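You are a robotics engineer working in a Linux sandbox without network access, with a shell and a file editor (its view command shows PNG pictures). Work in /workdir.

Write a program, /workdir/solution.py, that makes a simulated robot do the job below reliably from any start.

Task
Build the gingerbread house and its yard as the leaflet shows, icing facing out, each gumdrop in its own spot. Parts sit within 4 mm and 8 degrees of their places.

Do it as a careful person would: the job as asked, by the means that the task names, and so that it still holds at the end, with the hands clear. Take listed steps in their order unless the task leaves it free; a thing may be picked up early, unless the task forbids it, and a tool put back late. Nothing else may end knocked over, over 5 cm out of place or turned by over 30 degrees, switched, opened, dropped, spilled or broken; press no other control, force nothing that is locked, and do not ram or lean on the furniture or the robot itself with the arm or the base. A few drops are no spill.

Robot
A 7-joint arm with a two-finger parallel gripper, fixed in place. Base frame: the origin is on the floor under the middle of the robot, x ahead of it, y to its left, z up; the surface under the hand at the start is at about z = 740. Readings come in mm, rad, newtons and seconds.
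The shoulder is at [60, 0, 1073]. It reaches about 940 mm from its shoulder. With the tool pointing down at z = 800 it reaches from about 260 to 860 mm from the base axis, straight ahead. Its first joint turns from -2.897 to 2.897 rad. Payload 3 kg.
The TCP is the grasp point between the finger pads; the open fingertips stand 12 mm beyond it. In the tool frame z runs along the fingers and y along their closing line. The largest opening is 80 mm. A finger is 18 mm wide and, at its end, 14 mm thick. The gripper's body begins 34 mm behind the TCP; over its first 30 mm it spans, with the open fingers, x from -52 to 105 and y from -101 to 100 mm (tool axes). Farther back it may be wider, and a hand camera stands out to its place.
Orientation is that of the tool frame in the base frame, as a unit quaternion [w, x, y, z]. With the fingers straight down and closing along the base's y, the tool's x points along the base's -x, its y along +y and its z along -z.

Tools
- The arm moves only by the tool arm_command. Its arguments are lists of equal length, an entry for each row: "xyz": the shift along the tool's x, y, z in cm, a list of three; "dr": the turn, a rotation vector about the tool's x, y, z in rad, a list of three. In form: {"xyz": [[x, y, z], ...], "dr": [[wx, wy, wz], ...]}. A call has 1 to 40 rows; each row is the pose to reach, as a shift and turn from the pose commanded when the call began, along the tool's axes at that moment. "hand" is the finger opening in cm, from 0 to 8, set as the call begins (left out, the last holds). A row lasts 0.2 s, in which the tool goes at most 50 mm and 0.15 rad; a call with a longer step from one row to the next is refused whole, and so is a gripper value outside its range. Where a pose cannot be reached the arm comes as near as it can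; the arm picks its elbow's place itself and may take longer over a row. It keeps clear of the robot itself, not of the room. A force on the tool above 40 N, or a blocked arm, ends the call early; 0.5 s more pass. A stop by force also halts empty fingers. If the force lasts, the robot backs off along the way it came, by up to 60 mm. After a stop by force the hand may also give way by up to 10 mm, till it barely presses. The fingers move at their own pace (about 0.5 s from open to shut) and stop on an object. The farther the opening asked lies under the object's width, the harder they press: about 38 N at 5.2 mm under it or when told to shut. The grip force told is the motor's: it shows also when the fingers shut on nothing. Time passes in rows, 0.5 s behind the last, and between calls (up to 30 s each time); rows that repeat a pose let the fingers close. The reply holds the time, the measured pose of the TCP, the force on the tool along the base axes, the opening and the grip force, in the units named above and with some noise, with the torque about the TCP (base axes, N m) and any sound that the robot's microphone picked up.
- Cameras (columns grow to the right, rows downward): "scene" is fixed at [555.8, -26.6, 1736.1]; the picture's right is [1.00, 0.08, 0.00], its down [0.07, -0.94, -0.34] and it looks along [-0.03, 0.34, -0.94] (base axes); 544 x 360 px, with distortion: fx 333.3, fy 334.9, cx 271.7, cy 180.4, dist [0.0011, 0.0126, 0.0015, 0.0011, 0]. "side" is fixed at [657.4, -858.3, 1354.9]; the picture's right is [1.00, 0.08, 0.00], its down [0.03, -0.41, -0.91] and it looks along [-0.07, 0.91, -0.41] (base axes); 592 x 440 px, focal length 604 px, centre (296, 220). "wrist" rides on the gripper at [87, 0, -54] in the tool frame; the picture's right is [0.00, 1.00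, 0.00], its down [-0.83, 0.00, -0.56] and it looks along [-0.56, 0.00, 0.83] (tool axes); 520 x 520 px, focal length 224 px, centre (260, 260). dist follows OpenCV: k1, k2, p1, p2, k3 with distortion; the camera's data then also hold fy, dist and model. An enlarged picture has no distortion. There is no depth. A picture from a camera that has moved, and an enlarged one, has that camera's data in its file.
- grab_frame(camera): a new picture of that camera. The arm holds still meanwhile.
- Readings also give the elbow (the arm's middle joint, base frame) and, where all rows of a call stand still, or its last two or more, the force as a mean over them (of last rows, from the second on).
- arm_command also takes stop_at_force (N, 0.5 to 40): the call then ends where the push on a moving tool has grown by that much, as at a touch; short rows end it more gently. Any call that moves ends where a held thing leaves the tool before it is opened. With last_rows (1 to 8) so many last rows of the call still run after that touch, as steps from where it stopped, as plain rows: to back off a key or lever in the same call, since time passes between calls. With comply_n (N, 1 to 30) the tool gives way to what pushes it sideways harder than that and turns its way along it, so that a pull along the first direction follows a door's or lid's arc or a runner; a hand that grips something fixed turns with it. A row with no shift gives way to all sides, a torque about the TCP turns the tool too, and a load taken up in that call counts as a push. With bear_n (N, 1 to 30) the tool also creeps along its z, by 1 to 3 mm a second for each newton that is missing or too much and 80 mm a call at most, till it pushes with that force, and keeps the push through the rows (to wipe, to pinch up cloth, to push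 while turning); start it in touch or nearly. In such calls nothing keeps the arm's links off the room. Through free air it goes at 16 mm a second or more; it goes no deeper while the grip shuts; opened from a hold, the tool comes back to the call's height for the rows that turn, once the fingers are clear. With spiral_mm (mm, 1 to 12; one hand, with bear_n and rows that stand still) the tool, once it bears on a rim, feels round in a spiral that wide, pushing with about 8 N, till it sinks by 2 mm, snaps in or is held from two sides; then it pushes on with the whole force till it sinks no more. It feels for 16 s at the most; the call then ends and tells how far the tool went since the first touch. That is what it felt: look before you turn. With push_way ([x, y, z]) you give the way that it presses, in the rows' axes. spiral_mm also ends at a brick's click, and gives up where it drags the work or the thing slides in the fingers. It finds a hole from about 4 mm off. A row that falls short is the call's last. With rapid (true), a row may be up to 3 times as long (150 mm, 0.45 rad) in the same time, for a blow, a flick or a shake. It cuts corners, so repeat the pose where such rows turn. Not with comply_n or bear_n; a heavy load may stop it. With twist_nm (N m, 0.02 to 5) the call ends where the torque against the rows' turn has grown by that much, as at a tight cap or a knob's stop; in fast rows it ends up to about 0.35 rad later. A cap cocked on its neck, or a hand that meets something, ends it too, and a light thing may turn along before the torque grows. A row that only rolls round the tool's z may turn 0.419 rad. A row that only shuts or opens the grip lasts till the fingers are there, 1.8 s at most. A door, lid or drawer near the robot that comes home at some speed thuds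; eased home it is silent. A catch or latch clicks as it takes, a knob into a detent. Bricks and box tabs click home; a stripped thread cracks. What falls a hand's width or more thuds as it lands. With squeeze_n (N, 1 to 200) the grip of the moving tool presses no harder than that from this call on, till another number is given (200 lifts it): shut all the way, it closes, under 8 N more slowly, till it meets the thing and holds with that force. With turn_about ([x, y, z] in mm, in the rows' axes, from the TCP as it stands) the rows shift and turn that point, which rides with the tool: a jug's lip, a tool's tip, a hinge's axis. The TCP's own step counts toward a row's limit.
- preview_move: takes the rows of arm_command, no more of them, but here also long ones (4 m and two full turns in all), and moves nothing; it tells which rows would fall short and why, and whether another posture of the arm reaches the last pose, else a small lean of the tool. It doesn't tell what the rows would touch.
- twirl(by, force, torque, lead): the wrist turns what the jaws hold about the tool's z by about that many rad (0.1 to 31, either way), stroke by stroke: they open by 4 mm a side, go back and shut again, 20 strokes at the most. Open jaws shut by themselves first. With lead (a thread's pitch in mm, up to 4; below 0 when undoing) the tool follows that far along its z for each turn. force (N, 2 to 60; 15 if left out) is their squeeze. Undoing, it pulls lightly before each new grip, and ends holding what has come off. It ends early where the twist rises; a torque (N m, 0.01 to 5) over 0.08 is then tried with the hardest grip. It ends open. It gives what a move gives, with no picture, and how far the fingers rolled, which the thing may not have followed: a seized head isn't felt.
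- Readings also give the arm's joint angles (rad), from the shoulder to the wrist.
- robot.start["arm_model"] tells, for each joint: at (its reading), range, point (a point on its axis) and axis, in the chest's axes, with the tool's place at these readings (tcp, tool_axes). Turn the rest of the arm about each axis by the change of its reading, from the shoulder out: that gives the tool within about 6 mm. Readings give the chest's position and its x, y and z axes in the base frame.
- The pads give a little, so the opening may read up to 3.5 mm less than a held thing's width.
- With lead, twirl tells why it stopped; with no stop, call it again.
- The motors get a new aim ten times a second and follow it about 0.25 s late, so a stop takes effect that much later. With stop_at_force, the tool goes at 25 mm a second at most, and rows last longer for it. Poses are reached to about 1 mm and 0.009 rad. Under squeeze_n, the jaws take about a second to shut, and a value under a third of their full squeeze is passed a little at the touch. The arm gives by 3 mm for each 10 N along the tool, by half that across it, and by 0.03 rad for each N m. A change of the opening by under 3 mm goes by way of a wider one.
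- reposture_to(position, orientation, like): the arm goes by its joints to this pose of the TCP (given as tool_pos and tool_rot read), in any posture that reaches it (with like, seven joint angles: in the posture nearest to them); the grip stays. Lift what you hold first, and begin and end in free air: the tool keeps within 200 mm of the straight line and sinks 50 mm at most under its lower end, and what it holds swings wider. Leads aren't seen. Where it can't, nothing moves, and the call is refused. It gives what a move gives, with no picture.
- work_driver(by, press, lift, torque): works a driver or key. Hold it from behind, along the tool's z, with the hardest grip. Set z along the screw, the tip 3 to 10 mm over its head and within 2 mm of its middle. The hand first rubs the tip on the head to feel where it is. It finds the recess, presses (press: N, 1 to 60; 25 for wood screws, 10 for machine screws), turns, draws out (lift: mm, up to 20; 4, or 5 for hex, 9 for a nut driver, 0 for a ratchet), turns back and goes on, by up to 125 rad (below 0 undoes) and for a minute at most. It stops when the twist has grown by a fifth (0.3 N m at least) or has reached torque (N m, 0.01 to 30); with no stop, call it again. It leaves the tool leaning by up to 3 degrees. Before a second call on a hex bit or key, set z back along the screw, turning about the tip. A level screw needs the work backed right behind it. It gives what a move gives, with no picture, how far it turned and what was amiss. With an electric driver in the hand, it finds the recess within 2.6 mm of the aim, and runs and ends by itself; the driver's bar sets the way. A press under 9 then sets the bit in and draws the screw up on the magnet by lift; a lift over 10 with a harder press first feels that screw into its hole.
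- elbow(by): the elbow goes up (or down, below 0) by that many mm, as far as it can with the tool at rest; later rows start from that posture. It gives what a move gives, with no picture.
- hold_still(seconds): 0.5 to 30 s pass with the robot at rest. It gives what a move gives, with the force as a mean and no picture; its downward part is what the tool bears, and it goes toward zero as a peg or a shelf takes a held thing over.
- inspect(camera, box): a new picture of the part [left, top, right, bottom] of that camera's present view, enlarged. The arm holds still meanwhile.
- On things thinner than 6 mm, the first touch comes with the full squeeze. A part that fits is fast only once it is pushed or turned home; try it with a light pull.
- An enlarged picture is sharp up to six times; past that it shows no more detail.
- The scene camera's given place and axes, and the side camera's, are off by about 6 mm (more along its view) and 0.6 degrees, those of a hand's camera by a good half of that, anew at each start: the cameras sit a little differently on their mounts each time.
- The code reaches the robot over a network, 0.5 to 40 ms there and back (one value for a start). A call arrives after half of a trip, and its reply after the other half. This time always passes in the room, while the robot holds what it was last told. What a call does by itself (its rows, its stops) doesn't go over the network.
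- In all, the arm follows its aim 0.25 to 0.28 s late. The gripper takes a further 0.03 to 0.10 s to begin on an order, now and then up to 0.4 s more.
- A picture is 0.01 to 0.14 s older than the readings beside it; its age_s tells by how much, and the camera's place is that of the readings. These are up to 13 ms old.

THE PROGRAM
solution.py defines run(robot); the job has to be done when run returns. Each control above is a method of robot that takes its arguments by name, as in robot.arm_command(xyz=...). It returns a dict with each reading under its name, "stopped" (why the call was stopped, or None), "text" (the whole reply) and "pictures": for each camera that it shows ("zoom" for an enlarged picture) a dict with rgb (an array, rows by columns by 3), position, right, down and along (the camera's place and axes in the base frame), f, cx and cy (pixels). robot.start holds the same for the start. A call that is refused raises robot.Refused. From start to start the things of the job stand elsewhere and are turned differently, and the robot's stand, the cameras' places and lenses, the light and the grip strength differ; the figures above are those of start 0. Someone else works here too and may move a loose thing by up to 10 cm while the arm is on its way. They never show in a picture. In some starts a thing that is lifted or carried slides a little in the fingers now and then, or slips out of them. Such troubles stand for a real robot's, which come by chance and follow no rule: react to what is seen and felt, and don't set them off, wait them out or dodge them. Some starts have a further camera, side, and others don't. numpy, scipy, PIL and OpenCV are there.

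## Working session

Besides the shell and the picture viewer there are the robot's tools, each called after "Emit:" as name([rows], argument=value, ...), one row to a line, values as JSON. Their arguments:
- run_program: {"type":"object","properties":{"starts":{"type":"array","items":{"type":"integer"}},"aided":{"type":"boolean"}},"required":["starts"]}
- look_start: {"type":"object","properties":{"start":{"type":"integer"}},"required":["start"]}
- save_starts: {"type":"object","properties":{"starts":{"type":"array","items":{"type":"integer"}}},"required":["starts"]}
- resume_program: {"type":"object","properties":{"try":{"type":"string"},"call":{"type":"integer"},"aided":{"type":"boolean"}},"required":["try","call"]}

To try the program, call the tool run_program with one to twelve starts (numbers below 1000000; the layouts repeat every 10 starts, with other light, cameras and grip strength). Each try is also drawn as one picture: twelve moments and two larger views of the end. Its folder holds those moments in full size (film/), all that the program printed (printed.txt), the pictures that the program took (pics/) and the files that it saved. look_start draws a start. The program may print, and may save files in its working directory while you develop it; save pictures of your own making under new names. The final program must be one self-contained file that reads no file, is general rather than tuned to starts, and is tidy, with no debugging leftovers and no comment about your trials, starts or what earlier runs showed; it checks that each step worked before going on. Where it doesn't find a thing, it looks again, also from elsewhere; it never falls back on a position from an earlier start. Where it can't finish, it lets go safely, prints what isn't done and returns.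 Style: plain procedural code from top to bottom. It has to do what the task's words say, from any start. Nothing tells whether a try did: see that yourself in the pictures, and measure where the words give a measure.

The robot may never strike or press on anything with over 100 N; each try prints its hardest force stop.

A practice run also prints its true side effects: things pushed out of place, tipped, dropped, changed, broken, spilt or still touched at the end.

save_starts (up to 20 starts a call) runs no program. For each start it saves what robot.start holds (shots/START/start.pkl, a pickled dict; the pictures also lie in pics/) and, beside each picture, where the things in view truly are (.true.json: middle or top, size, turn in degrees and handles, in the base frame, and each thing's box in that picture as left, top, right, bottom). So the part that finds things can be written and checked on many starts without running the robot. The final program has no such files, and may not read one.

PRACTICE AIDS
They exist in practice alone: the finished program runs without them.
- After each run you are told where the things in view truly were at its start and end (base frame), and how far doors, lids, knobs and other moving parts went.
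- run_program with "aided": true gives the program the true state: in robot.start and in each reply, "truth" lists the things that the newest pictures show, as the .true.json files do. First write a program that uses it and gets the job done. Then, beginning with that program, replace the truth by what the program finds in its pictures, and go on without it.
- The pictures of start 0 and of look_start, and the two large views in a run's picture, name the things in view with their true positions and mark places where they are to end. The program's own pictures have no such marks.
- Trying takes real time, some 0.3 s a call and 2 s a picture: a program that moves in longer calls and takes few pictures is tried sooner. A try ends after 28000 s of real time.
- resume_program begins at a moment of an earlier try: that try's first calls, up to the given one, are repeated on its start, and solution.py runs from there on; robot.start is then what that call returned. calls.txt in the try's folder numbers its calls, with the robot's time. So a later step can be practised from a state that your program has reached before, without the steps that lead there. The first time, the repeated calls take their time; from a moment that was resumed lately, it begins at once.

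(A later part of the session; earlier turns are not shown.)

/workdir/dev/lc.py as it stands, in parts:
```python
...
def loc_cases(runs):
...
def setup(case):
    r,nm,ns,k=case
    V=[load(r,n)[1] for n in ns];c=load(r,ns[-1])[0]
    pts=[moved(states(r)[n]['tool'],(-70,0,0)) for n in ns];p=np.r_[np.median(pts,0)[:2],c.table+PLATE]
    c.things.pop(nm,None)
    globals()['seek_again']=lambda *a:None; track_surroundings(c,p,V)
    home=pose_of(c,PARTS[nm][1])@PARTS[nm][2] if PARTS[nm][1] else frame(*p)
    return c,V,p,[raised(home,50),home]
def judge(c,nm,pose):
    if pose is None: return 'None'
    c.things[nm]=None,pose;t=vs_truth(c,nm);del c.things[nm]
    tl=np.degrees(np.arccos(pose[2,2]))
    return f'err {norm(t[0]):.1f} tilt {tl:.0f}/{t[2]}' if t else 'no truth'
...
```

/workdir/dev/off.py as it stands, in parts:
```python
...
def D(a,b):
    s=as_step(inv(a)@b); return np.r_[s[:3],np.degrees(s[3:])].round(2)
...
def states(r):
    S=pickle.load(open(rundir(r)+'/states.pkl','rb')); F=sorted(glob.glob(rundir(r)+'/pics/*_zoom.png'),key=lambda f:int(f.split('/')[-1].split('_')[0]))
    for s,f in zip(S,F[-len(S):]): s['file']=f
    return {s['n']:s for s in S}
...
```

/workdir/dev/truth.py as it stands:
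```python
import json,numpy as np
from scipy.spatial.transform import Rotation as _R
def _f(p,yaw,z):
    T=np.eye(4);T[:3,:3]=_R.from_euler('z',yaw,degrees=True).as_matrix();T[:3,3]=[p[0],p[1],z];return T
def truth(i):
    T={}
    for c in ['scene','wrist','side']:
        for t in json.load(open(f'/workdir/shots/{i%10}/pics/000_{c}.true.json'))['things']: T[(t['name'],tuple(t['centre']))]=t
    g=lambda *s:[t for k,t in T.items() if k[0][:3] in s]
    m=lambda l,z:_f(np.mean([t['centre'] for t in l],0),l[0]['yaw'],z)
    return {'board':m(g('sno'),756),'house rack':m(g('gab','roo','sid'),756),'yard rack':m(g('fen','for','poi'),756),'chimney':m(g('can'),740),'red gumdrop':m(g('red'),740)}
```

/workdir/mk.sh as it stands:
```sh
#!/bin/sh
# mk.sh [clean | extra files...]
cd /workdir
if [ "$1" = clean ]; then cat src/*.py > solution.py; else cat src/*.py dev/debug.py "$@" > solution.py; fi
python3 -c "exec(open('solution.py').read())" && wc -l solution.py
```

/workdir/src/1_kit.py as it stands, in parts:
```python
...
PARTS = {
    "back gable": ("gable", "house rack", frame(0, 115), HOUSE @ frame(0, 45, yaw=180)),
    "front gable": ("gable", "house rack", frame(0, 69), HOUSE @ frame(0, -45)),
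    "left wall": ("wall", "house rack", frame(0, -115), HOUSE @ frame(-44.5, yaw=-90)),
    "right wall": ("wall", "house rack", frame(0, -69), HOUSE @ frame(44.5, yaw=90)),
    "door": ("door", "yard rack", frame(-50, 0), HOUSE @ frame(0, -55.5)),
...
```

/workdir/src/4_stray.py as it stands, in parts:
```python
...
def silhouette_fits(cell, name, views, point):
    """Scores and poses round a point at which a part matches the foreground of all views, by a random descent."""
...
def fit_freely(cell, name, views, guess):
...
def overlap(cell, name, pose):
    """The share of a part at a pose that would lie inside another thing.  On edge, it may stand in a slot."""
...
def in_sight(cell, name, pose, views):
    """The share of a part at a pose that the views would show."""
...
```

```bash
cd /workdir && cat dev/debug.py && echo ------- && cat rs.py && echo ------- && cat dev/x7.py && echo ------ && cat lg.py && echo ----- && cat ck.py && echo ---- && cat sm.py
```

```text
# ======== debug layer
import pickle, time, sys, traceback, warnings
warnings.simplefilter("ignore")
np.set_printoptions(suppress=True, precision=2, linewidth=200)
_L = []; _S = []; _C = {"n": 0, "depth": 0}
def _p(*a): _L.append(f"{_C['n']:4d} " + "  " * _C["depth"] + " ".join(str(x) for x in a))
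def _D(a, b):
    s = as_step(inv(a) @ b); return np.r_[s[:3], np.degrees(s[3:])].round(2)
def _P(T): return np.r_[T[:3, 3], Rotation.from_matrix(T[:3, :3]).as_euler("ZYX", degrees=True)].round(1)
_TN={'gable':'gable','wall':'side','door':'door','roof':'roof','chimney':'candy','forked tree':'forked','pointed tree':'pointed','stick':'pepper','fence':'fence'}
def _held(r):
    c = _C.get("cell")
    h = c and carried_by(c, "hand")
    if not h or "truth" not in r: return ""
    c2 = SimpleNamespace(things=c.things); note(c2, r); T = pose_of(c2, h[0]); sh = shape_of(h[0]); mid = (sh.points.min(0) + sh.points.max(0)) / 2
    L = [t for t in r["truth"] if t["name"].startswith(_TN.get(PARTS[h[0]][0], h[0]))]
    if not L: return ""
    t = min(L, key=lambda t: norm(t["centre"] - moved(T, mid)))
    return f"T{(moved(inv(T), t['centre']) - mid).round(1)} {t['tilt']}"
class _Robot:
    def __init__(s, r): s.r = r; s.start = r.start; s.Refused = r.Refused
    def __getattr__(s, k):
        f = getattr(s.r, k)
        def g(**kw):
            _C["n"] += 1
            r = f(**kw); _C["last"] = r
            if "truth" in r: _C["truth"] = r["truth"]
            if k == "preview_move" and "would fall short" in r: _p("SHORT", r["would fall short"][-170:])
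            if "tool_pos" in r:
                _p(".", k if k != "arm_command" else len(kw["xyz"]), r["tool_pos"], "F", r["ft_force"], "w", r["width"],
                   {a: b for a, b in kw.items() if a not in ("xyz", "dr")} or "", ("STOP " + r["stopped"][:110]) if r["stopped"] else "",
                   _held(r), *[f"[{a}: {str(b)[:150]}]" for a, b in r.items() if a not in _KEYS])
            return r
        return g
_KEYS = {"stopped", "text", "time_s", "tool_pos", "tool_rot", "ft_force", "ft_torque", "width", "grip_force", "joint angles", "elbow",
         "chest position", "chest axes", "pictures", "truth", "joints allow a turn about the tool's z of"}
def _short(x):
    if isinstance(x, np.ndarray) and x.shape == (4, 4): return _P(x)
    if isinstance(x, (float, np.floating)): return round(float(x), 2)
    if isinstance(x, (str, int, bool, np.bool_)) or x is None: return x
    if isinstance(x, tuple): return "(" + " ".join(str(_short(y)) for y in x) + ")"
    if hasattr(x, "grip"): return f"{x.name} cost {x.cost:.1f} grip {_P(x.grip)} {x.carrier} {_P(x.at)[3]} {x.final}"
    return "_"
def _wrap(name):
    if name not in globals(): return
    f = globals()[name]
    def g(cell, *a, **k):
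        _C["cell"] = cell
        _p(">" + name, *[_short(x) for x in a if name != "seat"]); _C["depth"] += 1
        if name == "measure_held": before = cell.things[a[0]][1]; _C["quiet"] = 1
        try: r = f(cell, *a, **k)
        finally: _C["depth"] -= 1; nq = _C.get("quiet"); _C["quiet"] = 0
        if name == "measure_held": _p("INHAND", _D(np.eye(4), cell.things[a[0]][1] @ inv(before)), "best share", round(float(_C.get("best", 0)), 2), "fits", nq); _C["best"] = 0
        _p("<" + name, _short(r), *([cell.reply["joint angles"]] if name == "travel" else []),
           *([_D(a[0], cell.tool)] if name in ("settle", "travel") else []), *([_P(cell.mount), cell.table] if name == "calibrate" else []))
        return r
    globals()[name] = g
for _n in "seek confirm calibrate travel settle choose make_room pick place measure_held seat seek_again verify recover stand_up set_down final_check let_go find_stray locate look_over".split(): _wrap(_n)
_fit = fit
def fit(views, members, pose, others, span, *a, **k):
    r = _fit(views, members, pose, others, span, *a, **k)
    nm = [a for a, b in SHAPES.items() if b is members[0][0]]
    if _C.get("quiet"): _C["quiet"] += 1
    if _C.get("quiet") and nm != ["board"]: _C["best"] = max(_C.get("best", 0), r[1])
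    if _C.get("quiet", 0) < 3 or nm == ["board"]: _p("fit", nm[0] if nm else "?", len(members), _D(pose, r[0]), "share", round(float(r[1]), 2), "->", _P(r[0]))
    return r
_mv = make_view
def make_view(picture, pose, hand=()):
    cell = _C["cell"]
    _S.append(dict(n=_C["n"], pic={k: v for k, v in picture.items() if k != "rgb"}, pose=pose, wrist=bool(hand), tool=cell.tool, mount=cell.mount,
                   width=cell.reply["width"], done=list(cell.done), strays=set(cell.strays), things=dict(cell.things), truth=_C.get("truth"), table=cell.table))
    _p("PIC", "wrist" if hand else "scene", "f", picture["f"])
    return _mv(picture, pose, hand)
_run = run
def run(robot):
    t = time.time(), time.process_time()
    cov = set(); fn = run.__code__.co_filename
    def _line(code, n):
        if code.co_filename == fn: cov.add(n)
        return sys.monitoring.DISABLE
    try:
        M = sys.monitoring; M.use_tool_id(1, "c"); M.register_callback(1, M.events.LINE, _line); M.set_events(1, M.events.LINE)
    except Exception as e: print(e)
    try: _run(_Robot(robot))
    except BaseException: print(traceback.format_exc()[-350:])
    finally:
        pickle.dump(cov, open("cov.pkl", "wb"))
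        open("log.txt", "w").write("\n".join(_L) + "\n"); pickle.dump(_S, open("states.pkl", "wb"))
        print("real", round(time.time() - t[0]), "cpu", round(time.process_time() - t[1]))
-------
# rs.py RUN.START picnumber part... : build a resume program with the belief at that picture
exec(open('/workdir/dev/off.py').read())
import base64,zlib,os
s=states(sys.argv[1])[int(sys.argv[2])];s={k:s[k] for k in ('things','done','mount','table','strays') if k in s}
s['arm_model']=pickle.load(open(sorted(glob.glob('/workdir/shots/*/start.pkl'))[0],'rb'))['arm_model']
open('/tmp/state.py','w').write(f"_STATE={base64.b64encode(zlib.compress(pickle.dumps(s)))!r}\n_NAMES={sys.argv[3:]!r}\n")
os.system('/workdir/mk.sh /tmp/state.py dev/x4.py '+os.environ.get('X',''))
-------

_pick0, _install0, _dropped = pick, install, set()
def _rng(cell):
    if not hasattr(cell, "rng"): cell.rng = np.random.default_rng(int(cell.table * 1e4))
    return cell.rng
def _shift(cell, stand):
    r = _rng(cell); put(cell, stand, None, pose_of(cell, stand) @ frame(*r.normal(0, 20, 2), yaw=r.normal(0, 6))); _p("SHIFT", stand)
def pick(cell, name):
    r = _rng(cell)
    if _C["n"] > 1300: raise KeyboardInterrupt
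    if name not in _dropped and PARTS[name][1] and r.random() < .06: _shift(cell, PARTS[name][1])
    plan = _pick0(cell, name)
    if name not in _dropped:
        if r.random() < {"gumdrop": .1, "wall": .4, "gable": .12, "roof": .15}.get(kind_of(name), .25):
            k = 20 if PARTS[name][1] is None else 3
            go(cell, raised(cell.tool, r.uniform(-25, 0)) @ frame(y=r.normal() * 2, roll=r.normal() * 2, pitch=r.normal() * k))
            set_fingers(cell, plan.width + 10); go(cell, raised(cell.tool, 30)); set_fingers(cell, 0); _p("DROP", name); print("DROP", _C["n"], name)
        elif r.random() < .06: _shift(cell, "board")
    _dropped.add(name)
    return plan
------
# lg.py run from to [all]  : compact log
import sys,glob,re
r,_,q=sys.argv[1].partition('.');a,b=map(int,sys.argv[2:4]); full=len(sys.argv)>4
L=open(glob.glob(f'/workdir/runs/{int(r):03d}_'+(f'start{q}' if q else '*'))[0]+'/log.txt').read().split('\n')
ins=0;cnt=0
for prevl,l in zip([''] + L, L):
    l=re.sub(r' +',' ',l).strip()
    if not l or not l.split()[0].isdigit() or not a<=int(l.split()[0])<=b: continue
    if '>settle' in l: ins=1;cnt=0;continue
    if '<settle' in l: ins=0;l+=f' n={cnt}'
    if ins and not full and 'STOP' not in l: cnt+=1;continue
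    if re.search(r'>travel|PIC|>choose|measure_held|>seat|>verify|<verify True|<seat True|<place|<pick|<seek',l): continue
    l=re.sub(r"stopped in row (\d+): the force on the tool changed.*?on the ro\w*",r'\1',l);l=re.sub(r'\[stopped in row[^]]*\]','',l)
    l=re.sub(r'\[mean force[^]]*\]\]','',l).replace("{'stop_at_force': ",'{s').replace('stopped in row','').replace(': the force on the tool changed by as much as was asked; the commanded pose now lies on the row','')
    l=re.sub(r"\[ ?\d+'s line[^]]*\]",'',l)
    l=l.replace(', ',' ').replace('[ ','[').replace(' 0. 0. 0.','').replace("'hand': ",'h')
    if '>place' in l: l=l[:l.index('cost')]
    if re.search(r'fit (?!board|house|yard)',l) and 'PIC' not in l and len(sys.argv)==4 and prevl and '>measure_held' in prevl: continue
    if '<travel True' in l and not full: continue
    if ' fit ' in l and not full: l=l[:l.index('->')]
    print(l[:210])
-----
# ck.py RUN : end state against the plan, from the truth in the last states (aided runs)
exec(open('/workdir/dev/off.py').read())
for d in sorted(glob.glob(f'/workdir/runs/{int(sys.argv[1]):03d}_*'),key=lambda d:int(d.split('start')[1])):
    S=pickle.load(open(d+'/states.pkl','rb'));T=[t for s in S[-5:] for t in s['truth'] or []];b=[t for t in T if t['name'].startswith('snow')]
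    if not b: print(d,'no truth');continue
    B=frame(*b[-1]['centre'][:2],756,yaw=b[-1]['yaw']);o=[];w=0
    for nm,(k,_,_,at) in PARTS.items():
        if k=='gumdrop' and nm!='red gumdrop': continue
        sh=SHAPES[k];mid=moved(B@at,(sh.points.min(0)+sh.points.max(0))/2);L=[t for t in T if t['name'].startswith(TN[k])]
        if not L: o.append(nm+' unseen');continue
        t=min(L,key=lambda t:norm(t['centre']-mid));e=norm(t['centre']-mid);y=(t['yaw']-np.degrees(np.arctan2((B@at)[1,0],(B@at)[0,0]))+180)%360-180
        if k in SAME: y=0 if SHAPES[k].turned else (y+90)%180-90
        if e>3 or abs(y)>5: o.append(f'{nm} {e:.0f}mm {y:.0f}deg')
        w=max(w,e)
    print(d.split('start')[1],'worst',round(w,1),o[:4])
----
# per part: calls, looks, retries
import sys,glob,re
for d in sorted(glob.glob(f'/workdir/runs/{int(sys.argv[1]):03d}_*')):
    o=[];L=open(d+'/log.txt').read().split('\n');P=[(i,l) for i,l in enumerate(L) if '>pick' in l]+[(len(L)-2,L[-2])]
    for (i,l),(j,m) in zip(P,P[1:]):
        seg='\n'.join(L[i:j]);a,b=int(l.split()[0]),int(m.split()[0]);n=seg.count('INHAND');v=seg[seg.find('>verify'):].count('PIC')
        f=(f' looks{n}' if n>3 else '')+(f' ver{v}' if v>1 and 'right fence' not in l else '')+(' seek' if '>seek' in seg else '')+(' trvF' if '<travel False' in seg else '')+(' FELL' if '>find_stray' in seg else '')
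        if f or b-a>40: o.append(f"{l.split('>pick ')[1][:12]} {a}-{b}{f}")
    print(d.split('start')[1],f'survey {P[0][1].split()[0]}',' | '.join(o))
```

```bash
cd /workdir && ls runs | tail -30 && python3 lg.py 25.67 300 340 | tail -60
```

```text
023_start33
023_start34
023_start35
023_start38
023_start39
023_start43
024_start50
024_start51
024_start52
024_start53
024_start54
024_start55
024_start56
024_start57
024_start58
024_start59
024_start64
024_start65
025_start50
025_start51
025_start53
025_start60
025_start61
025_start62
025_start63
025_start66
025_start67
025_start68
025_start69
025_start74
335 . 15 [276.9 522.8 1030.1] F [0.1 0.0 -0.4] w 39.9 {h4} 
337 . 16 [226.5 609.5 1029.5] F [0.4 0.0 0.5] w 39.9 {h4} 
338 fit board 10 [-0.37 0.25 -0.03] share 0.72 
338 >locate left roof _ _ _
338 fit roof 1 [-3.06 0.48 1.35 3.17 0.61 -0.96] share 0.25 
338 fit roof 1 [-0.21 -0.02 0.52 4.87 0.68 -1.92] share 0.3 
338 fit roof 1 [0.08 -0.62 0.45 1.72 0.39 0.39] share 0.31 
338 fit roof 1 [3.06 0.52 -1.34 -3.1 0.6 0.94] share 0.25 
338 fit roof 1 [0.2 -0.09 -0.4 -4.8 0.51 1.82] share 0.3 
338 fit roof 1 [-0.08 -0.61 -0.37 -1.58 0.43 -0.26] share 0.31 
338 fit roof 1 [0.8 1.92 -2.48 0.79 0.31 -1.14] share 0.17 
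338 fit roof 1 [-2.82 1. -0.67 2.89 -0.52 -4.48] share 0.2 
338 fit roof 1 [-0.76 0.23 0.26 0.11 1.02 -0.55] share 0.2 
338 fit roof 1 [-0.8 1.92 2.48 -0.79 0.31 1.14] share 0.17 
338 fit roof 1 [2.82 1. 0.67 -2.89 -0.53 4.48] share 0.2 
338 fit roof 1 [0.75 0.23 -0.26 -0.1 1.02 0.56] share 0.2 
338 fit roof 1 [-2.6 2.67 2.7 -0.79 0.87 -0.67] share 0.19 
338 fit roof 1 [0.45 0.46 -0.08 -4.09 -0.7 -3.18] share 0.2 
338 fit roof 1 [1.76 2.8 0.11 0.04 0.67 -0.42] share 0.21 
338 fit roof 1 [2.6 2.67 -2.7 0.79 0.87 0.67] share 0.19 
338 fit roof 1 [-0.44 0.46 0.08 4.09 -0.7 3.17] share 0.2 
338 fit roof 1 [-1.76 2.8 -0.12 -0.06 0.67 0.42] share 0.21 
338 fit roof 1 [-4.46 -1.79 -2.34 0.43 0.15 0.56] share 0.29 
338 fit roof 1 [-1.08 -1.68 -1.29 -1.92 1.07 0.36] share 0.28 
338 fit roof 1 [-0.2 0.86 -0.37 1.23 0.44 -0.32] share 0.3 
338 fit roof 1 [4.46 -1.79 2.34 -0.43 0.15 -0.57] share 0.29 
338 fit roof 1 [1.09 -1.68 1.29 1.92 1.07 -0.36] share 0.28 
338 fit roof 1 [0.19 0.87 0.37 -1.24 0.45 0.33] share 0.3 
338 fit roof 1 [-3.21 1.61 5.57 -2.81 1.47 0.95] share 0.18 
338 fit roof 1 [0.12 0.53 0.81 -3.08 0.15 -2.03] share 0.2 
338 fit roof 1 [0.01 -0.18 4.55 -0.74 -0.12 -0.15] share 0.21 
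338 fit roof 1 [3.21 1.61 -5.57 2.82 1.47 -0.95] share 0.18 
338 fit roof 1 [-0.12 0.53 -0.81 3.08 0.15 2.03] share 0.2 
338 fit roof 1 [-0.01 -0.18 -4.57 0.73 -0.12 0.15] share 0.21 
338 fit roof 1 [2.01 -2.53 1.85 0.59 -0.35 0.93] share 0.24 
338 fit roof 1 [1.78 -0.01 -0.09 0.93 -0.83 1.11] share 0.22 
338 fit roof 1 [1. -0.09 -0.2 -0.6 -0.11 -0.51] share 0.23 
338 fit roof 1 [-2.01 -2.53 -1.85 -0.59 -0.35 -0.93] share 0.24 
338 fit roof 1 [-1.79 -0.01 0.09 -0.93 -0.83 -1.11] share 0.22 
338 fit roof 1 [-1. -0.09 0.19 0.6 -0.11 0.5 ] share 0.23 
338 fit roof 1 [2.68 6.02 -3.37 -0.41 -0.33 0.05] share 0.31 
338 fit roof 1 [0.96 1.15 0.79 0.2 -1.94 1.09] share 0.28 
338 fit roof 1 [2.45 6.11 3.1 -0.13 -1.24 1.02] share 0.32 
338 fit roof 1 [-2.68 6.03 3.37 0.41 -0.33 -0.05] share 0.31 
338 fit roof 1 [-0.95 1.14 -0.78 -0.2 -1.94 -1.08] share 0.28 
338 fit roof 1 [-2.46 6.01 -3.07 0.2 -1.18 -0.89] share 0.32 
338 fit roof 1 [5.37 2.99 -0.26 0.22 -2.51 0.11] share 0.2 
338 fit roof 1 [-1.51 -0.95 -1.03 5.22 -1.46 4.92] share 0.22 
338 fit roof 1 [0.37 -0.26 -0.07 0.01 -0.05 0.33] share 0.22 
338 fit roof 1 [-5.37 2.99 0.26 -0.22 -2.51 -0.11] share 0.2 
338 fit roof 1 [1.51 -0.95 1.03 -5.22 -1.46 -4.92] share 0.22 
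338 fit roof 1 [-0.36 -0.25 0.07 -0.01 -0.06 -0.33] share 0.22 
338 fit roof 1 [2.97 -0.15 -1.05 0.91 0.13 -1.13] share 0.2 
338 fit roof 1 [0.29 -0.41 -0.34 0.37 0.15 0.26] share 0.24 
338 fit roof 1 [0.04 -0.18 -0.15 0.15 0.05 0.1 ] share 0.24 
338 fit roof 1 [1.18 -0.13 1.88 1.25 2.25 0.36] share 0.41 
338 fit roof 1 [0. -0. 0.28 -0.01 -0. 0. ] share 0.41 
338 fit roof 1 [-0. 0.07 0.22 -0.01 -0. -0.07] share 0.4 
338 <locate None
339 . 38 [75.5 706.3 1029.8] F [-0.3 -0.2 -0.1] w 39.9 {h4} 
```

```bash
cd /workdir && cat dev/x4.py dev/off.py && python3 - <<'E'
exec(open('/workdir/dev/off.py').read())
for r,lo,hi in (('25.67',300,330),('25.50',85,110),('25.62',190,215),('25.69',120,145)):
    S=states(r)
    print(r,[(i,s['n']) for i,s in enumerate(S) if lo<=s['n']<=hi])
E
python3 lg.py 25.67 300 316 | grep -v "fit roof"; sed -n 305,320p runs/025_start67/calls.txt | cut -c1-150
```

```text
# resume helper: state from a pickle embedded below, then only the named parts
import base64, zlib
def survey(cell):
    s = pickle.loads(zlib.decompress(base64.b64decode(_STATE)))
    cell.things, cell.done, cell.mount, cell.table, cell.calibrated = s["things"], s["done"], s["mount"], s["table"], True
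    cell.strays = set(s.get("strays", ()))
    _C["cell"] = cell
    for name in carried_by(cell, "hand"):
        if not holding(cell): find_stray(cell, name)
def build_order(cell): return _NAMES
def look_over(cell): pass
_run2 = _run
def _run(robot):
    s = pickle.loads(zlib.decompress(base64.b64decode(_STATE)))
    robot.start = dict(robot.start)
    robot.start.setdefault("arm_model", s["arm_model"])
    robot.start["pictures"] = {k: robot.r.grab_frame(camera=k)["pictures"][k] for k in ("wrist", "scene")}
    robot.start.update({k: v for k, v in robot.r.hold_still(seconds=0.5).items() if k != "pictures"})
    _run2(robot)
import glob,pickle,time,sys
for f in sorted(glob.glob('/workdir/src/*.py')): exec(open(f).read())
exec(open('/workdir/dev/truth.py').read())
np.set_printoptions(suppress=True,precision=2,linewidth=170)
def D(a,b):
    s=as_step(inv(a)@b); return np.r_[s[:3],np.degrees(s[3:])].round(2)
def overlay(view,members,pose,others=(),im=None,k=1):
    if im is None: im=cv2.resize((255*(view.rgb/255)**.7).astype(np.uint8),None,fx=k,fy=k)
    eye=view.pose[:3,3]
    for s,at in members:
        p,w,wt=(lathed_edges if s.turned else slab_edges)(s,moved(inv(pose@at),eye))
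        P=moved(pose@at,p);h=hidden(P,eye,view.hand+list(others)+[(s,pose@a) for s,a in members])
        for u,x in zip(project(view,P[~h]),wt[~h]):
            u=np.round((u+.5)*k-.5).astype(int)
            if 0<=u[0]<im.shape[1] and 0<=u[1]<im.shape[0]: im[u[1],u[0]]=(0,255,255) if x==1 else (255,255,0)
    return im
def group(n): return [(shape_of(n),np.eye(4))]+[(SHAPES[p[0]],p[2]) for p in PARTS.values() if p[1]==n]
def sheet(ims,cols,out='/workdir/v/m.png',s=1):
    h=max(i.shape[0] for i in ims);w=max(i.shape[1] for i in ims)
    M=np.zeros((h*-(-len(ims)//cols),w*cols,3),np.uint8)
    for k,i in enumerate(ims): M[k//cols*h:k//cols*h+i.shape[0],k%cols*w:k%cols*w+i.shape[1]]=i
    if s!=1: M=cv2.resize(M,None,fx=s,fy=s,interpolation=cv2.INTER_AREA)
    cv2.imwrite(out,M[...,::-1])
def rundir(r):
    a,_,b=str(r).partition('.'); return glob.glob(f'/workdir/runs/{int(a):03d}_'+(f'start{b}' if b else '*'))[0]
import functools
@functools.cache
def states(r):
    S=pickle.load(open(rundir(r)+'/states.pkl','rb')); F=sorted(glob.glob(rundir(r)+'/pics/*_zoom.png'),key=lambda f:int(f.split('/')[-1].split('_')[0]))
    for s,f in zip(S,F[-len(S):]): s['file']=f
    return {s['n']:s for s in S}
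def load(r,n):
    s=states(r)[n]; pic=dict(s['pic']); pic['rgb']=cv2.imread(s['file'])[...,::-1].copy()
    cell=SimpleNamespace(things=dict(s['things']),tool=s['tool'],mount=s['mount'],reply={'width':s['width']},table=s['table'],truth=s['truth'],shoulder=np.array([60,0,1073.]),easy_spin=45,calibrated=True,failed=[],strays=set(),drawn=[],done=s.get('done',[k for k,v in s['things'].items() if v[0]=='board']))
    hand=fingers(cell.tool @ frame(1, 0, 1), s["width"] - 1) + [(PALM, cell.tool @ frame(2, 0, 2))] if s['wrist'] else []
    v=make_view(pic,s['pose'],hand); v.raw=pic['rgb']
    return cell,v
def draw(cell,v,k=1,names=None):
    im=cv2.resize((255*(v.raw/255)**.7).astype(np.uint8),None,fx=k,fy=k)
    for nm in names or cell.things: overlay(v,[(shape_of(nm),np.eye(4))],pose_of(cell,nm),solids_but(cell,[nm]),im,k)
    return im
TN={'gable':'gable','wall':'side','door':'door','roof':'roof','chimney':'candy','forked tree':'forked','pointed tree':'pointed','stick':'pepper','fence':'fence','gumdrop':'red','board':'snow'}
def vs_truth(c,nm):
    sh=shape_of(nm);T=pose_of(c,nm);mid=(sh.points.min(0)+sh.points.max(0))/2;k=PARTS[nm][0] if nm in PARTS else nm
    L=[t for t in c.truth or [] if t['name'].startswith(TN.get(k,'zz'))]
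    if not L: return None
    t=min(L,key=lambda t:norm(t['centre']-moved(T,mid))); return (moved(inv(T),t['centre'])-mid).round(1),t['yaw'],t['tilt']
300 INHAND [-0.17 -0. -0.25 -0. -0.02 -0. ] best share 0.97 fits 3
301 . 28 [125.7 510.0 816.8] F [-0.2 0.8 0.2] w 17.6 T[-0.8 -0.1 0.4] 0
302 INHAND [-0.01 -0. 0.03 0. 0.01 -0. ] best share 0.95 fits 3
303 fit board 9 [0.82 0.5 0.16] share 0.65 
304 . 9 [129.1 510.4 785.7] F [0.4 -0.3 -0.3] w 17.6 {s5} T[-0.5 0.5 -0.4] 0
305 INHAND [-0.06 -0. -0.01 -0. -0. -0. ] best share 0.92 fits 4
306 fit board 9 [0.23 0.16 0.17] share 0.63 
307 . 3 [128.2 508.6 779.8] F [0.2 0.8 1.0] w 17.6 {s5} T[-0.8 0.6 0.5] 0
308 <settle True [0.19 -0.22 0.2 0.32 -0.19 0.31] n=1
309 . 5 [127.6 510.2 770.9] F [0.4 -0.3 0.5] w 17.6 {s5} T[-0.1 0.3 0.4] 0
310 . 5 [127.7 510.1 770.0] F [-0.4 -0.5 1.9] w 17.6 {s7} STOP 4 T[-0.1 0.4 0.3] 0 
311 . 3 [127.7 510.2 770.0] F [0.3 0.1 -0.2] w 26.4 {h2.65} T[-0.2 0.4 -0.7] 0 
312 . 6 [128.6 509.2 819.4] F [-0.1 0.3 0.1] w 26.4
313 fit board 10 [-0.42 -0.3 -0.05] share 0.67 
313 fit gumdrop 1 [-0.07 0.1 -0.28 0.13 -0.06 -0.01] share 0.98 
313 >pick left roof
314 <choose left roof cost 0.1 grip [0. 0. 64.5 0. 0. 180. ] board -90.0 True
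315 . 33 [-12.5 540.3 870.4] F [0.3 -0.2 -0.9] w 21.7 {h2.1}
316 fit house rack 3 [-0.99 0.24 -0.04] share 0.83 
305 507.1 s inspect
306 507.2 s inspect
307 508.5 s arm_command
308 509.4 s arm_command
309 511.0 s arm_command
310 512.3 s arm_command
311 513.6 s arm_command
312 515.4 s arm_command
313 515.4 s inspect
314 515.7 s preview_move
315 522.9 s arm_command
316 522.9 s inspect
317 523.9 s arm_command
318 526.8 s arm_command
319 528.4 s arm_command
320 530.9 s arm_commandTraceback (most recent call last):
  File "<stdin>", line 4, in <module>
TypeError: 'int' object is not subscriptable
```

```bash
cd /workdir && python3 - <<'E'
exec(open('/workdir/dev/off.py').read())
for r,lo,hi in (('25.67',312,335),('25.50',85,110),('25.62',190,260),('25.69',120,200)):
    S=states(r)
    print(r,[n for n in S if lo<=n<=hi])
E
python3 lg.py 25.67 316 330 | grep -v "fit roof"; echo; python3 lg.py 25.62 195 300 | grep -v "fit wall"
```

```text
25.67 [313, 316, 321, 323, 325, 327, 329, 332, 334]
25.50 [88, 91, 100, 102, 104, 106, 108]
25.62 [199, 201, 203, 205, 207, 215, 218, 219, 221, 222, 225, 228, 229, 231, 232, 238, 245]
25.69 [129, 131, 133, 135, 137, 144, 147, 148, 150, 151, 156, 164, 171, 172, 174, 175, 181, 188]
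316 fit house rack 3 [-0.99 0.24 -0.04] share 0.83 
317 . 2 [-12.3 541.6 853.2] F [-0.1 -0.4 0.1] w 21.7
318 . 12 [-12.9 540.7 810.7] F [-0.1 -0.2 -0.4] w 21.7 {s5}
318 <settle True [-0.2 0.33 -0.33 0.11 -0.12 0.11] n=0
319 . 3 [-12.9 540.7 810.7] F [0.0 0.1 0.1] w 6.5 {h0.0} 
320 . 10 [-12.7 541.5 868.7] F [-0.3 0.4 -0.7] w 0.0 T[0.5 -22.7 -55.1] 36
320 >place left roof 
321 >find_stray left roof
322 . 29 [-82.7 532.8 1030.5] F [0.4 -0.4 0.7] w 39.9 {h4} 
324 . 15 [-3.4 472.4 1029.6] F [-0.8 0.0 -0.2] w 39.9 {h4} 
326 . 16 [57.7 551.6 1030.3] F [0.3 -0.1 -1.9] w 39.9 {h4} 
328 . 15 [-22.5 612.1 1030.2] F [0.4 0.9 -0.5] w 39.9 {h4} 
329 fit house rack 2 [0.85 0.04 -0.03] share 0.65 
329 >locate left roof _ _ _
329 <locate None
330 . 40 [136.9 560.2 1030.8] F [0.2 -0.7 0.0] w 39.9 {h4}

195 . 2 [410.0 438.7 841.0] F [0.8 0.8 -0.7] w 6.3 T[0.7 0.3 -0.2] 4
196 . 3 [410.0 438.6 841.0] F [0.2 -0.3 0.2] w 17.5 {h1.7} T[5.2 -36.4 -60.9] 90 
197 . 3 [410.8 439.6 870.8] F [-0.5 0.5 -0.2] w 17.5 T[6.9 -38.6 -90.6] 90
198 . 3 [410.4 439.4 870.6] F [1.2 -0.6 -0.1] w 0.0 {h0.0} T[6.8 -38. -90.5] 90 
198 DROP right wall
198 >place right wall 
199 >find_stray right wall
200 . 30 [355.3 484.8 1031.5] F [-0.2 -0.5 0.2] w 39.9 {h4} 
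202 . 16 [364.6 387.5 1031.1] F [-0.1 -0.3 0.7] w 39.9 {h4} 
204 . 15 [464.3 398.7 1030.2] F [0.0 -0.7 -0.2] w 39.9 {h4} 
206 . 16 [452.2 497.4 1030.3] F [0.5 -0.8 -0.2] w 39.9 {h4} 
207 fit house rack 3 [-0.19 0.32 0.16] share 0.79 
207 >locate right wall _ _ _
207 <locate [402.3 430.2 759.5 -44.3 0. 90.4]
207 <find_stray False
207 >pick right wall
207 <choose None
208 <choose right wall cost 75.5 grip [-0. 10.8 -13. 90. 80. 180. ] board -135.0 False
209 . 11 [411.0 440.3 830.0] F [-0.1 -0.1 -1.1] w 66.1 {hnp.float64(6.6)}
210 . 2 [411.1 439.0 812.6] F [-0.3 -0.7 0.6] w 66.1
211 . 12 [412.6 439.2 770.4] F [0.0 -0.3 0.9] w 66.1 {s5}
212 <settle True [-0.46 0.18 0.14 -0.08 -0.07 0.04] n=1
213 . 3 [411.7 438.7 770.5] F [0.2 -0.1 -0.6] w 50.5 {h0.0} 
214 . 10 [410.6 438.3 831.6] F [0.2 -1.0 -0.1] w 50.5 T[0.1 -0.9 0.3] 90
214 >place right wall 
215 INHAND [-0.77 0. -0.44 0. 0.94 -0. ] best share 0.81 fits 87
216 . 40 [488.3 195.8 825.8] F [-0.2 0.2 0.1] w 50.5 T[-0.1 0.1 -0.1] 88
217 . 2 [488.5 196.1 812.9] F [-1.0 0.0 0.8] w 50.5 T[-0.3 0.4 -0.3] 89
218 INHAND [-0.3 0. 0.23 0. 0.05 -0. ] best share 0.81 fits 49
219 fit board 4 [-1.23 0.03 -0.03] share 0.57 
220 . 7 [487.6 196.9 790.2] F [0.4 0.1 -0.3] w 50.5 {s5} T[-0.2 0.4 -0.6] 89
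221 INHAND [-0.09 0. 0.04 -0. -0.03 0. ] best share 0.78 fits 33
222 fit board 4 [-0.46 -0.57 1.08] share 0.42 
222 <seat False
223 . 6 [487.6 196.6 815.5] F [0.6 -0.9 -0.7] w 50.5 T[0.2 0.1 -0.6] 89
223 >seek_again board
223 >confirm board [589.5 263.2 756.3 -115.1 0. 0. ]
224 . 10 [526.8 233.6 1031.0] F [0.8 0.4 -0.6] w 50.5 T[0.5 0.1 -1.3] 80 
225 fit board 4 [1.75 8.29 -0.01] share 0.22 
225 fit board 4 [-1.65 -8.43 0.02] share 0.83 
225 <confirm True
226 <choose right wall cost 63.0 grip [-0. 10.6 -13.8 90. 81. 180. ] board -135.0 False
227 . 12 [487.4 193.5 815.2] F [0.0 0.7 0.1] w 50.5 T[0.3 0.4 -0.4] 89
228 INHAND [-0.12 0. 0.15 0. 0.01 0. ] best share 0.81 fits 49
229 fit board 4 [-1.49 0.64 -0.23] share 0.54 
230 . 8 [488.4 196.9 790.2] F [0.5 0.0 -0.7] w 50.5 {s5} T[-0.1 0.6 -0.6] 89
231 INHAND [-0.05 0. 0. -0. -0.03 -0. ] best share 0.78 fits 31
232 fit board 4 [-0.13 0.69 0.39] share 0.38 
234 <settle True [0.53 0.15 0.08 -0.15 -0.05 -0.1 ] n=2
235 . 6 [487.4 196.6 770.8] F [0.8 0.0 0.0] w 50.5 {s2.5} STOP 5 T[0.2 -0. -0.6] 89 
236 . 3 [487.4 196.6 770.8] F [0.7 -0.1 0.1] w 59.7 {hnp.float64(6.0)} T[0.2 -1. -0.6] 90 
237 . 6 [487.6 196.7 821.2] F [0.0 0.2 0.5] w 59.7
238 fit board 5 [0.78 -0.53 -0.35] share 0.6 
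238 >pick right wall
238 <choose None
239 <choose right wall cost 58.6 grip [-15.8 12.5 22. 40. 0. 90. ] house rack 180.0 False
240 . 26 [525.8 192.7 832.7] F [0.2 -0.4 -0.7] w 76.7 {hnp.float64(7.720000000000001)}
241 . 2 [526.2 193.9 813.5] F [-0.6 0.3 -0.7] w 76.7
242 . 12 [525.7 195.0 772.3] F [1.1 -0.1 0.4] w 76.7 {s5}
242 <settle True [0.91 0.32 0.68 -0.06 -0.16 0.1 ] n=0
243 . 3 [525.8 195.1 772.3] F [0.7 0.3 -0.1] w 62.5 {h0.0} 
244 . 10 [525.9 194.6 832.8] F [0.2 0.1 0.3] w 62.5 T[-0.4 -0.2 -0.6] 90
244 >place right wall 
245 INHAND [-0.32 0. -0.01 -0. 0.03 -0. ] best share 0.9 fits 4
246 . 31 [526.6 558.2 887.9] F [-0.3 0.1 0.5] w 62.2 T[1.5 -3.5 -0.7] 89
247 . 12 [528.0 558.4 866.7] F [1.0 0.1 -0.5] w 62.2 {s5} STOP 7 T[2.3 -3.2 -0.6] 89 
247 <travel False [1.321 0.878 -0.649 1.885 -0.583 -0.501 0.939] [-14.9 0.48 -13.59 -0.29 -0.03 -0.06]
248 . 2 [529.1 558.3 867.7] F [1.6 -0.8 2.3] w 62.2 T[2.3 -3.2 -0.5] 89 
248 <choose None
248 >let_go
249 . 21 [410.3 419.0 918.8] F [-1.6 -0.3 0.0] w 62.2 T[5.3 -3.3 0.1] 89 [out of reach approached as far as the arm can: row 20 (row 20: joint 6 at its end (1 is at the shoulder); short by 11.0 mm and 0.07 rad)
249 <travel False [1.264 0.302 -0.384 2.627 -0.037 -0.565 0.171] [-8.65 0.05 -5.98 0.49 4.22 0.3 ]
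250 . 37 [410.5 420.0 914.2] F [0.3 0.0 -0.6] w 62.2 {s5} T[5.7 -3.2 0.2] 89 [out of reach approached as far as the arm can: row 2 (row 2: joint 6 at its end (1 is at the shoulder); short by 3.0 mm and 0.017 ra
251 . 3 [410.5 420.0 914.3] F [0.2 0.5 0.1] w 76.1 {h7.62} T[142.8 32.3 3. ] 90 
252 . 6 [410.8 420.1 963.4] F [-0.3 0.1 0.6] w 76.1 T[191.8 28.9 3.4] 90
253 . 8 [410.5 420.6 1030.0] F [-0.1 0.6 -0.1] w 76.1 T[184.2 -174.3 0.1] 90
253 <let_go None
```

```bash
cd /workdir && python3 rs.py 25.67 321 "left roof" "right roof"
```

```text
1697 solution.py
```

Emit:
resume_program(try="025_start67", call=320, aided=true)

```text
start 67: the program ran to its end; ended at 647 s after 39 calls; force stops 0; side effects: none; picture: runs/026_start67/film.png
truly, at the start (base frame, mm): snow board middle [243.0, 562.0, 748.0], turned 2.0 degrees; side wall cookie middle [-24.0, 403.0, 778.0], turned -5.0 degrees; gable cookie middle [-8.0, 587.0, 803.0], turned -5.0 degrees; roof cookie middle [-16.0, 495.0, 786.0], turned -5.0 degrees; fence cookie middle [499.0, 501.0, 766.0], turned 7.0 degrees; peppermint stick middle [541.0, 567.0, 776.0], turned 7.0 degrees; side wall cookie middle [-20.0, 449.0, 778.0], turned -5.0 degrees; gable cookie middle [-4.0, 633.0, 803.0], turned -5.0 degrees; roof cookie middle [-12.0, 541.0, 786.0], turned -5.0 degrees; fence cookie middle [588.0, 512.0, 766.0], turned 7.0 degrees; peppermint stick middle [590.0, 573.0, 776.0], turned 7.0 degrees; door cookie middle [486.0, 560.0, 773.0], turned 7.0 degrees; forked tree cookie middle [484.0, 620.0, 783.0], turned 7.0 degrees; pointed tree cookie middle [573.0, 631.0, 790.0], turned 7.0 degrees; candy chimney middle [323.0, 394.0, 760.0], turned 89.0 degrees; red gumdrop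 middle [568.0, 431.0, 751.0], turned -87.0 degrees
truly, at the end (base frame, mm): snow board middle [243.0, 562.0, 748.0], turned 2.0 degrees; side wall cookie middle [168.0, 594.0, 778.0], turned -88.0 degrees; gable cookie middle [214.0, 550.0, 803.0], turned 2.0 degrees; roof cookie middle [-16.0, 492.0, 787.0], turned -5.0 degrees; fence cookie middle [499.0, 501.0, 766.0], turned 7.0 degrees; peppermint stick middle [541.0, 566.0, 776.0], turned 7.0 degrees; side wall cookie middle [257.0, 598.0, 778.0], turned 92.0 degrees; gable cookie middle [211.0, 641.0, 803.0], turned -177.0 degrees; roof cookie middle [-14.0, 519.0, 789.0], turned -5.0 degrees; fence cookie middle [588.0, 512.0, 766.0], turned 7.0 degrees; peppermint stick middle [590.0, 573.0, 776.0], turned 7.0 degrees; door cookie middle [214.0, 540.0, 773.0], turned 2.0 degrees; forked tree cookie middle [484.0, 620.0, 783.0], turned 7.0 degrees; pointed tree cookie middle [573.0, 631.0, 790.0], turned 7.0 degrees; candy chimney middle [323.0, 394.0, 760.0], turned 89.0 degrees; red gumdrop middle [127.0, 510.0, 761.0], turned -111.0 degrees
Stopped: the left roof could not be picked up.  Not in place: left roof, right roof, chimney, forked tree, pointed tree, left stick, right stick, left fence, right fence.
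real 91 cpu 37
```

```bash
cd /workdir && python3 lg.py 26.67 0 60 | grep -v "fit roof"; cat show.py; python3 - <<'E'
exec(open('/workdir/dev/off.py').read())
print(list(states('26.67')))
E
```

```text
0 >find_stray left roof
1 . 29 [-82.5 533.1 1030.8] F [0.5 0.0 0.0] w 40.1 {h4} 
3 . 15 [-3.3 472.4 1029.6] F [-0.4 0.1 -0.8] w 40.1 {h4} 
5 . 15 [57.7 551.7 1031.1] F [-0.9 -0.7 0.6] w 40.1 {h4} 
7 . 15 [-23.7 612.7 1029.0] F [-0.1 0.2 0.3] w 40.1 {h4} 
8 fit house rack 2 [0.28 -0.15 -0.07] share 0.65 
8 >locate left roof _ _ _
8 <locate None
9 . 40 [136.7 560.1 1030.5] F [-0.2 0.1 -0.1] w 40.1 {h4}
10 . 3 [140.7 558.6 1030.2] F [-0.2 0.3 0.3] w 40.1 {h4} 
12 . 16 [190.3 473.9 1029.4] F [0.4 0.4 -0.2] w 40.1 {h4} 
14 . 15 [275.4 524.6 1030.1] F [-0.3 0.1 0.3] w 40.1 {h4} 
16 . 16 [226.9 608.7 1029.7] F [0.0 -1.3 -0.5] w 40.1 {h4} 
17 fit board 10 [-0.31 0.3 -0.02] share 0.74 
17 >locate left roof _ _ _
17 <locate None
18 . 38 [73.7 705.9 1029.3] F [0.9 -0.7 -0.1] w 40.1 {h4} 
20 . 2 [73.7 706.0 1030.4] F [0.4 0.4 0.4] w 40.1
21 . reposture_to [73.9 705.7 1030.6] F [0.3 0.4 0.7] w 40.1 {'position': [73.69999999999999 705.9000000000001 1029.8740206742482] 'orientation': [6.112561657808172e-17 0.05901535660880948 0.9982570749482996 -3
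22 . 15 [135.1 629.1 1028.7] F [0.1 0.7 -0.2] w 40.1 {h4} 
24 . 16 [212.2 689.1 1029.8] F [0.5 -0.4 0.7] w 40.1 {h4} 
26 . 15 [146.0 714.7 1030.5] F [0.1 -0.6 0.2] w 40.1 {h4} 
27 >locate left roof _ _ _
27 <locate None
28 . 38 [-73.6 709.3 1030.8] F [0.3 0.1 -0.1] w 40.1 {h4} 
30 . 16 [-5.7 692.5 1029.1] F [0.6 1.1 -0.3] w 40.1 {h4} 
32 . 15 [56.8 719.6 1029.8] F [0.5 0.4 0.3] w 40.1 {h4} 
34 . 16 [-9.5 716.2 1030.9] F [-0.3 0.6 0.2] w 40.1 {h4} 
35 >locate left roof _ _ _
35 <locate [-6.3 818.2 745.9 87.6 0.2 89.1]
35 <find_stray False
35 >pick left roof
35 <choose None
35 <choose None
35 >let_go
36 . 2 [-8.5 715.9 1030.0] F [-0.4 -0.3 0.0] w 40.1
36 <let_go None
# show.py run cols scale n...   (n with r suffix: raw)
exec(open('/workdir/dev/off.py').read())
import os
if os.path.exists('/workdir/v/m.png'): os.remove('/workdir/v/m.png')
r=sys.argv[1];k=float(sys.argv[3]);ims=[]
for a in sys.argv[4:]:
    if ':' in a: r,a=a.split(':')
    c,v=load(r,int(a.rstrip('r')))
    if a[-1]=='r': c.things={}
    im=draw(c,v,k); cv2.putText(im,f'{r}:{a}',(3,14),0,.5,(255,0,255),1); ims.append(im)
sheet(ims,int(sys.argv[2]))
[2, 4, 6, 8, 11, 13, 15, 17, 19, 23, 25, 27, 29, 31, 33, 35]
```

```bash
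cd /workdir && python3 show.py 26.67 4 0.7 2 4 6 8 29 31 33 35; cat dev/lc.py
```

```text
exec(open('/workdir/dev/off.py').read())
import re
def loc_cases(runs):
    out=[]
    for d in sorted(sum([glob.glob(f'/workdir/runs/{r:03d}_*') for r in runs],[])):
        r=f"{int(d.split('/')[-1][:3])}.{d.split('start')[1]}";pics=[];k=0
        for l in open(d+'/log.txt'):
            if '>find_stray' in l: k=0
            if 'PIC wrist' in l: pics.append(int(l.split()[0]))
            if '>locate' in l: out.append((r,re.search(r'>locate (\D+?) _',l)[1],pics[-4:],k));k+=1
    return out
def setup(case):
    r,nm,ns,k=case
    V=[load(r,n)[1] for n in ns];c=load(r,ns[-1])[0]
    pts=[moved(states(r)[n]['tool'],(-70,0,0)) for n in ns];p=np.r_[np.median(pts,0)[:2],c.table+PLATE]
    c.things.pop(nm,None)
    globals()['seek_again']=lambda *a:None; track_surroundings(c,p,V)
    home=pose_of(c,PARTS[nm][1])@PARTS[nm][2] if PARTS[nm][1] else frame(*p)
    return c,V,p,[raised(home,50),home]
def judge(c,nm,pose):
    if pose is None: return 'None'
    c.things[nm]=None,pose;t=vs_truth(c,nm);del c.things[nm]
    tl=np.degrees(np.arccos(pose[2,2]))
    return f'err {norm(t[0]):.1f} tilt {tl:.0f}/{t[2]}' if t else 'no truth'
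if __name__=='__main__':
    C=[x for x in loc_cases([int(a) for a in sys.argv[1].split(',')]) if x[3]==0 or len(sys.argv)>3]
    C=[x for x in C if not (x[0]=='20.20' and x[2][0]>700) and 'gumdrop' not in x[1]]
    for case in C[int(sys.argv[2])::2]:
        c,V,p,likely=setup(case);t=time.time()
        pose=locate(c,case[1],V,p,likely)
        print(case[0],case[1],case[2][-1],case[3],judge(c,case[1],pose),'share',pose is not None and round(fit_freely(c,case[1],V,pose)[1],2),round(time.time()-t),flush=True)
```

View /workdir/v/m.png

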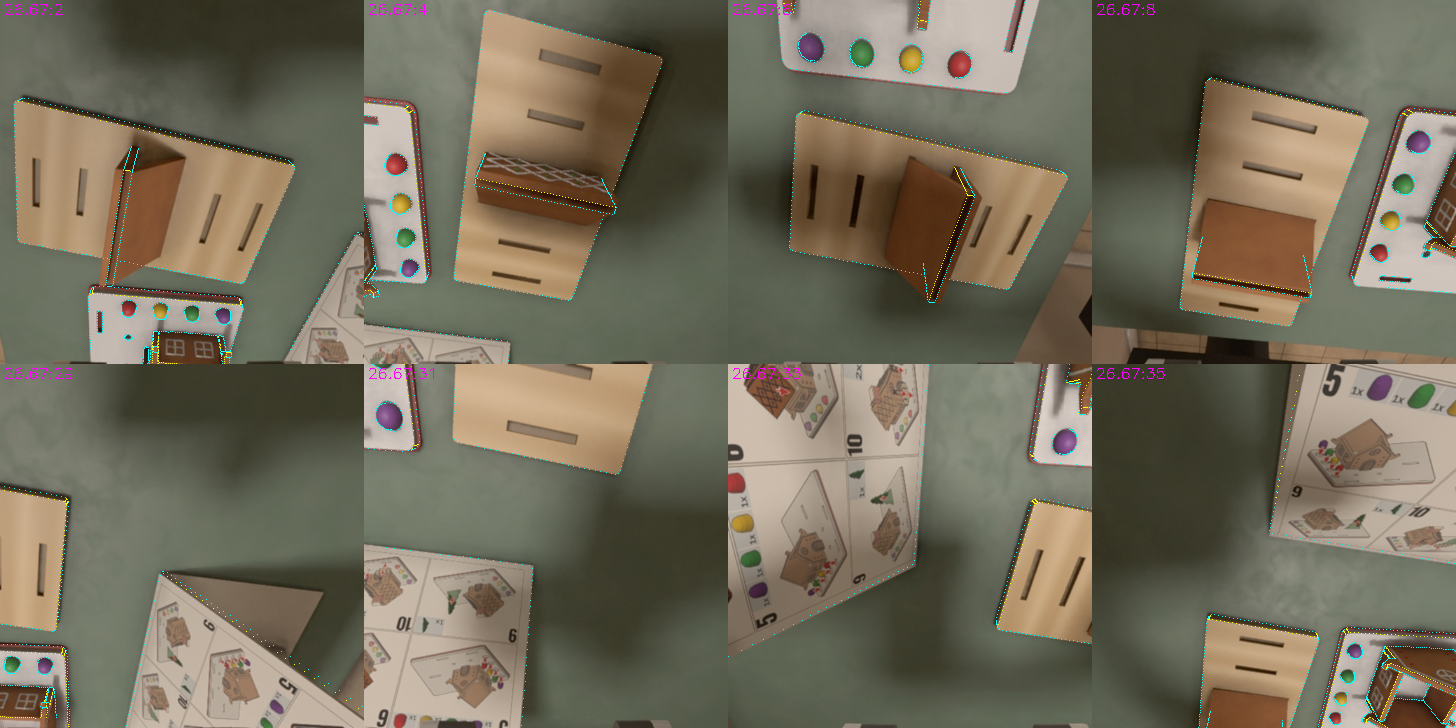

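```bash
cd /workdir && cat > /tmp/t1.py <<'E'
src=open('/workdir/dev/lc.py').read().split("if __name__")[0];exec(src)
for case in loc_cases([26])[::3]+[x for x in loc_cases([25]) if x[0]=='25.67' and x[1]=='left roof'][:1]:
    c,V,p,likely=setup(case);nm=case[1]
    print(case, 'other roof',D(PARTS['right roof'][2],c.things['right roof'][1]))
    found = [(s,g,overlap(c,nm,g)) for s,g in itertools.islice(silhouette_fits(c, nm, V, p),12)]
    for s,g,o in found[::2]:
        pose,sh=fit_freely(c,nm,V,g)
        pose2,sh2=fit_freely(c,nm,V,pose)
        print(f' score {s:.2f} ov {o:.2f}',judge(c,nm,g),f'| share {sh:.2f} {sh2:.2f}',judge(c,nm,pose2),f'ov {overlap(c,nm,pose2):.2f} sight {in_sight(c,nm,pose2,V):.2f}')
E
OMP_NUM_THREADS=1 python3 /tmp/t1.py
```

```text
('26.67', 'left roof', [2, 4, 6, 8], 0) other roof [ 0.    0.92 -0.06  5.27 -0.    0.  ]
 score 0.68 ov 0.34 err 5.2 tilt 45/36 | share 0.53 0.53 err 5.9 tilt 45/36 ov 0.34 sight 0.74
 score 0.54 ov 0.00 err 13.2 tilt 21/36 | share 0.30 0.70 err 0.7 tilt 36/36 ov 0.00 sight 0.97
 score 0.54 ov 0.03 err 29.5 tilt 90/5 | share 0.37 0.36 err 28.0 tilt 79/5 ov 0.11 sight 0.81
 score 0.54 ov 0.02 err 18.7 tilt 66/36 | share 0.39 0.39 err 21.4 tilt 65/36 ov 0.03 sight 0.85
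 score 0.52 ov 0.00 err 18.7 tilt 89/36 | share 0.22 0.21 err 21.6 tilt 83/36 ov 0.27 sight 0.97
 score 0.51 ov 0.00 err 4.4 tilt 28/36 | share 0.31 0.70 err 0.7 tilt 36/36 ov 0.00 sight 0.97
('26.67', 'left roof', [29, 31, 33, 35], 3) other roof [ 0.    0.92 -0.06  5.27 -0.    0.  ]
 score 0.43 ov 0.02 err 301.9 tilt 83/36 | share 0.68 0.68 err 304.3 tilt 89/36 ov 0.02 sight 0.44
 score 0.42 ov 0.02 err 287.1 tilt 88/36 | share 0.71 0.71 err 289.0 tilt 90/36 ov 0.02 sight 0.47
 score 0.41 ov 0.02 err 285.6 tilt 84/36 | share 0.71 0.71 err 289.0 tilt 90/36 ov 0.02 sight 0.47
 score 0.41 ov 0.02 err 299.0 tilt 56/36 | share 0.48 0.48 err 300.1 tilt 50/36 ov 0.04 sight 0.47
 score 0.39 ov 0.05 err 290.0 tilt 87/36 | share 0.60 0.60 err 290.9 tilt 87/36 ov 0.22 sight 0.36
 score 0.39 ov 0.03 err 282.4 tilt 84/36 | share 0.48 0.63 err 288.8 tilt 85/36 ov 0.02 sight 0.46
('25.67', 'left roof', [323, 325, 327, 329], 0) other roof [ 0.    0.34 -0.12  4.87  0.    0.  ]
 score 0.68 ov 0.34 err 4.9 tilt 45/36 | share 0.51 0.51 err 5.8 tilt 44/36 ov 0.34 sight 0.74
 score 0.60 ov 0.21 err 5.7 tilt 150/36 | share 0.74 0.74 err 0.2 tilt 145/36 ov 0.00 sight 0.97
 score 0.55 ov 0.02 err 29.6 tilt 90/5 | share 0.34 0.38 err 28.6 tilt 83/5 ov 0.03 sight 0.81
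 score 0.52 ov 0.00 err 19.1 tilt 89/36 | share 0.21 0.20 err 23.1 tilt 83/36 ov 0.26 sight 0.96
 score 0.51 ov 0.04 err 27.4 tilt 87/5 | share 0.31 0.32 err 26.1 tilt 89/36 ov 0.05 sight 0.97
 score 0.50 ov 0.00 err 12.4 tilt 162/36 | share 0.39 0.74 err 0.2 tilt 145/36 ov 0.00 sight 0.97
```

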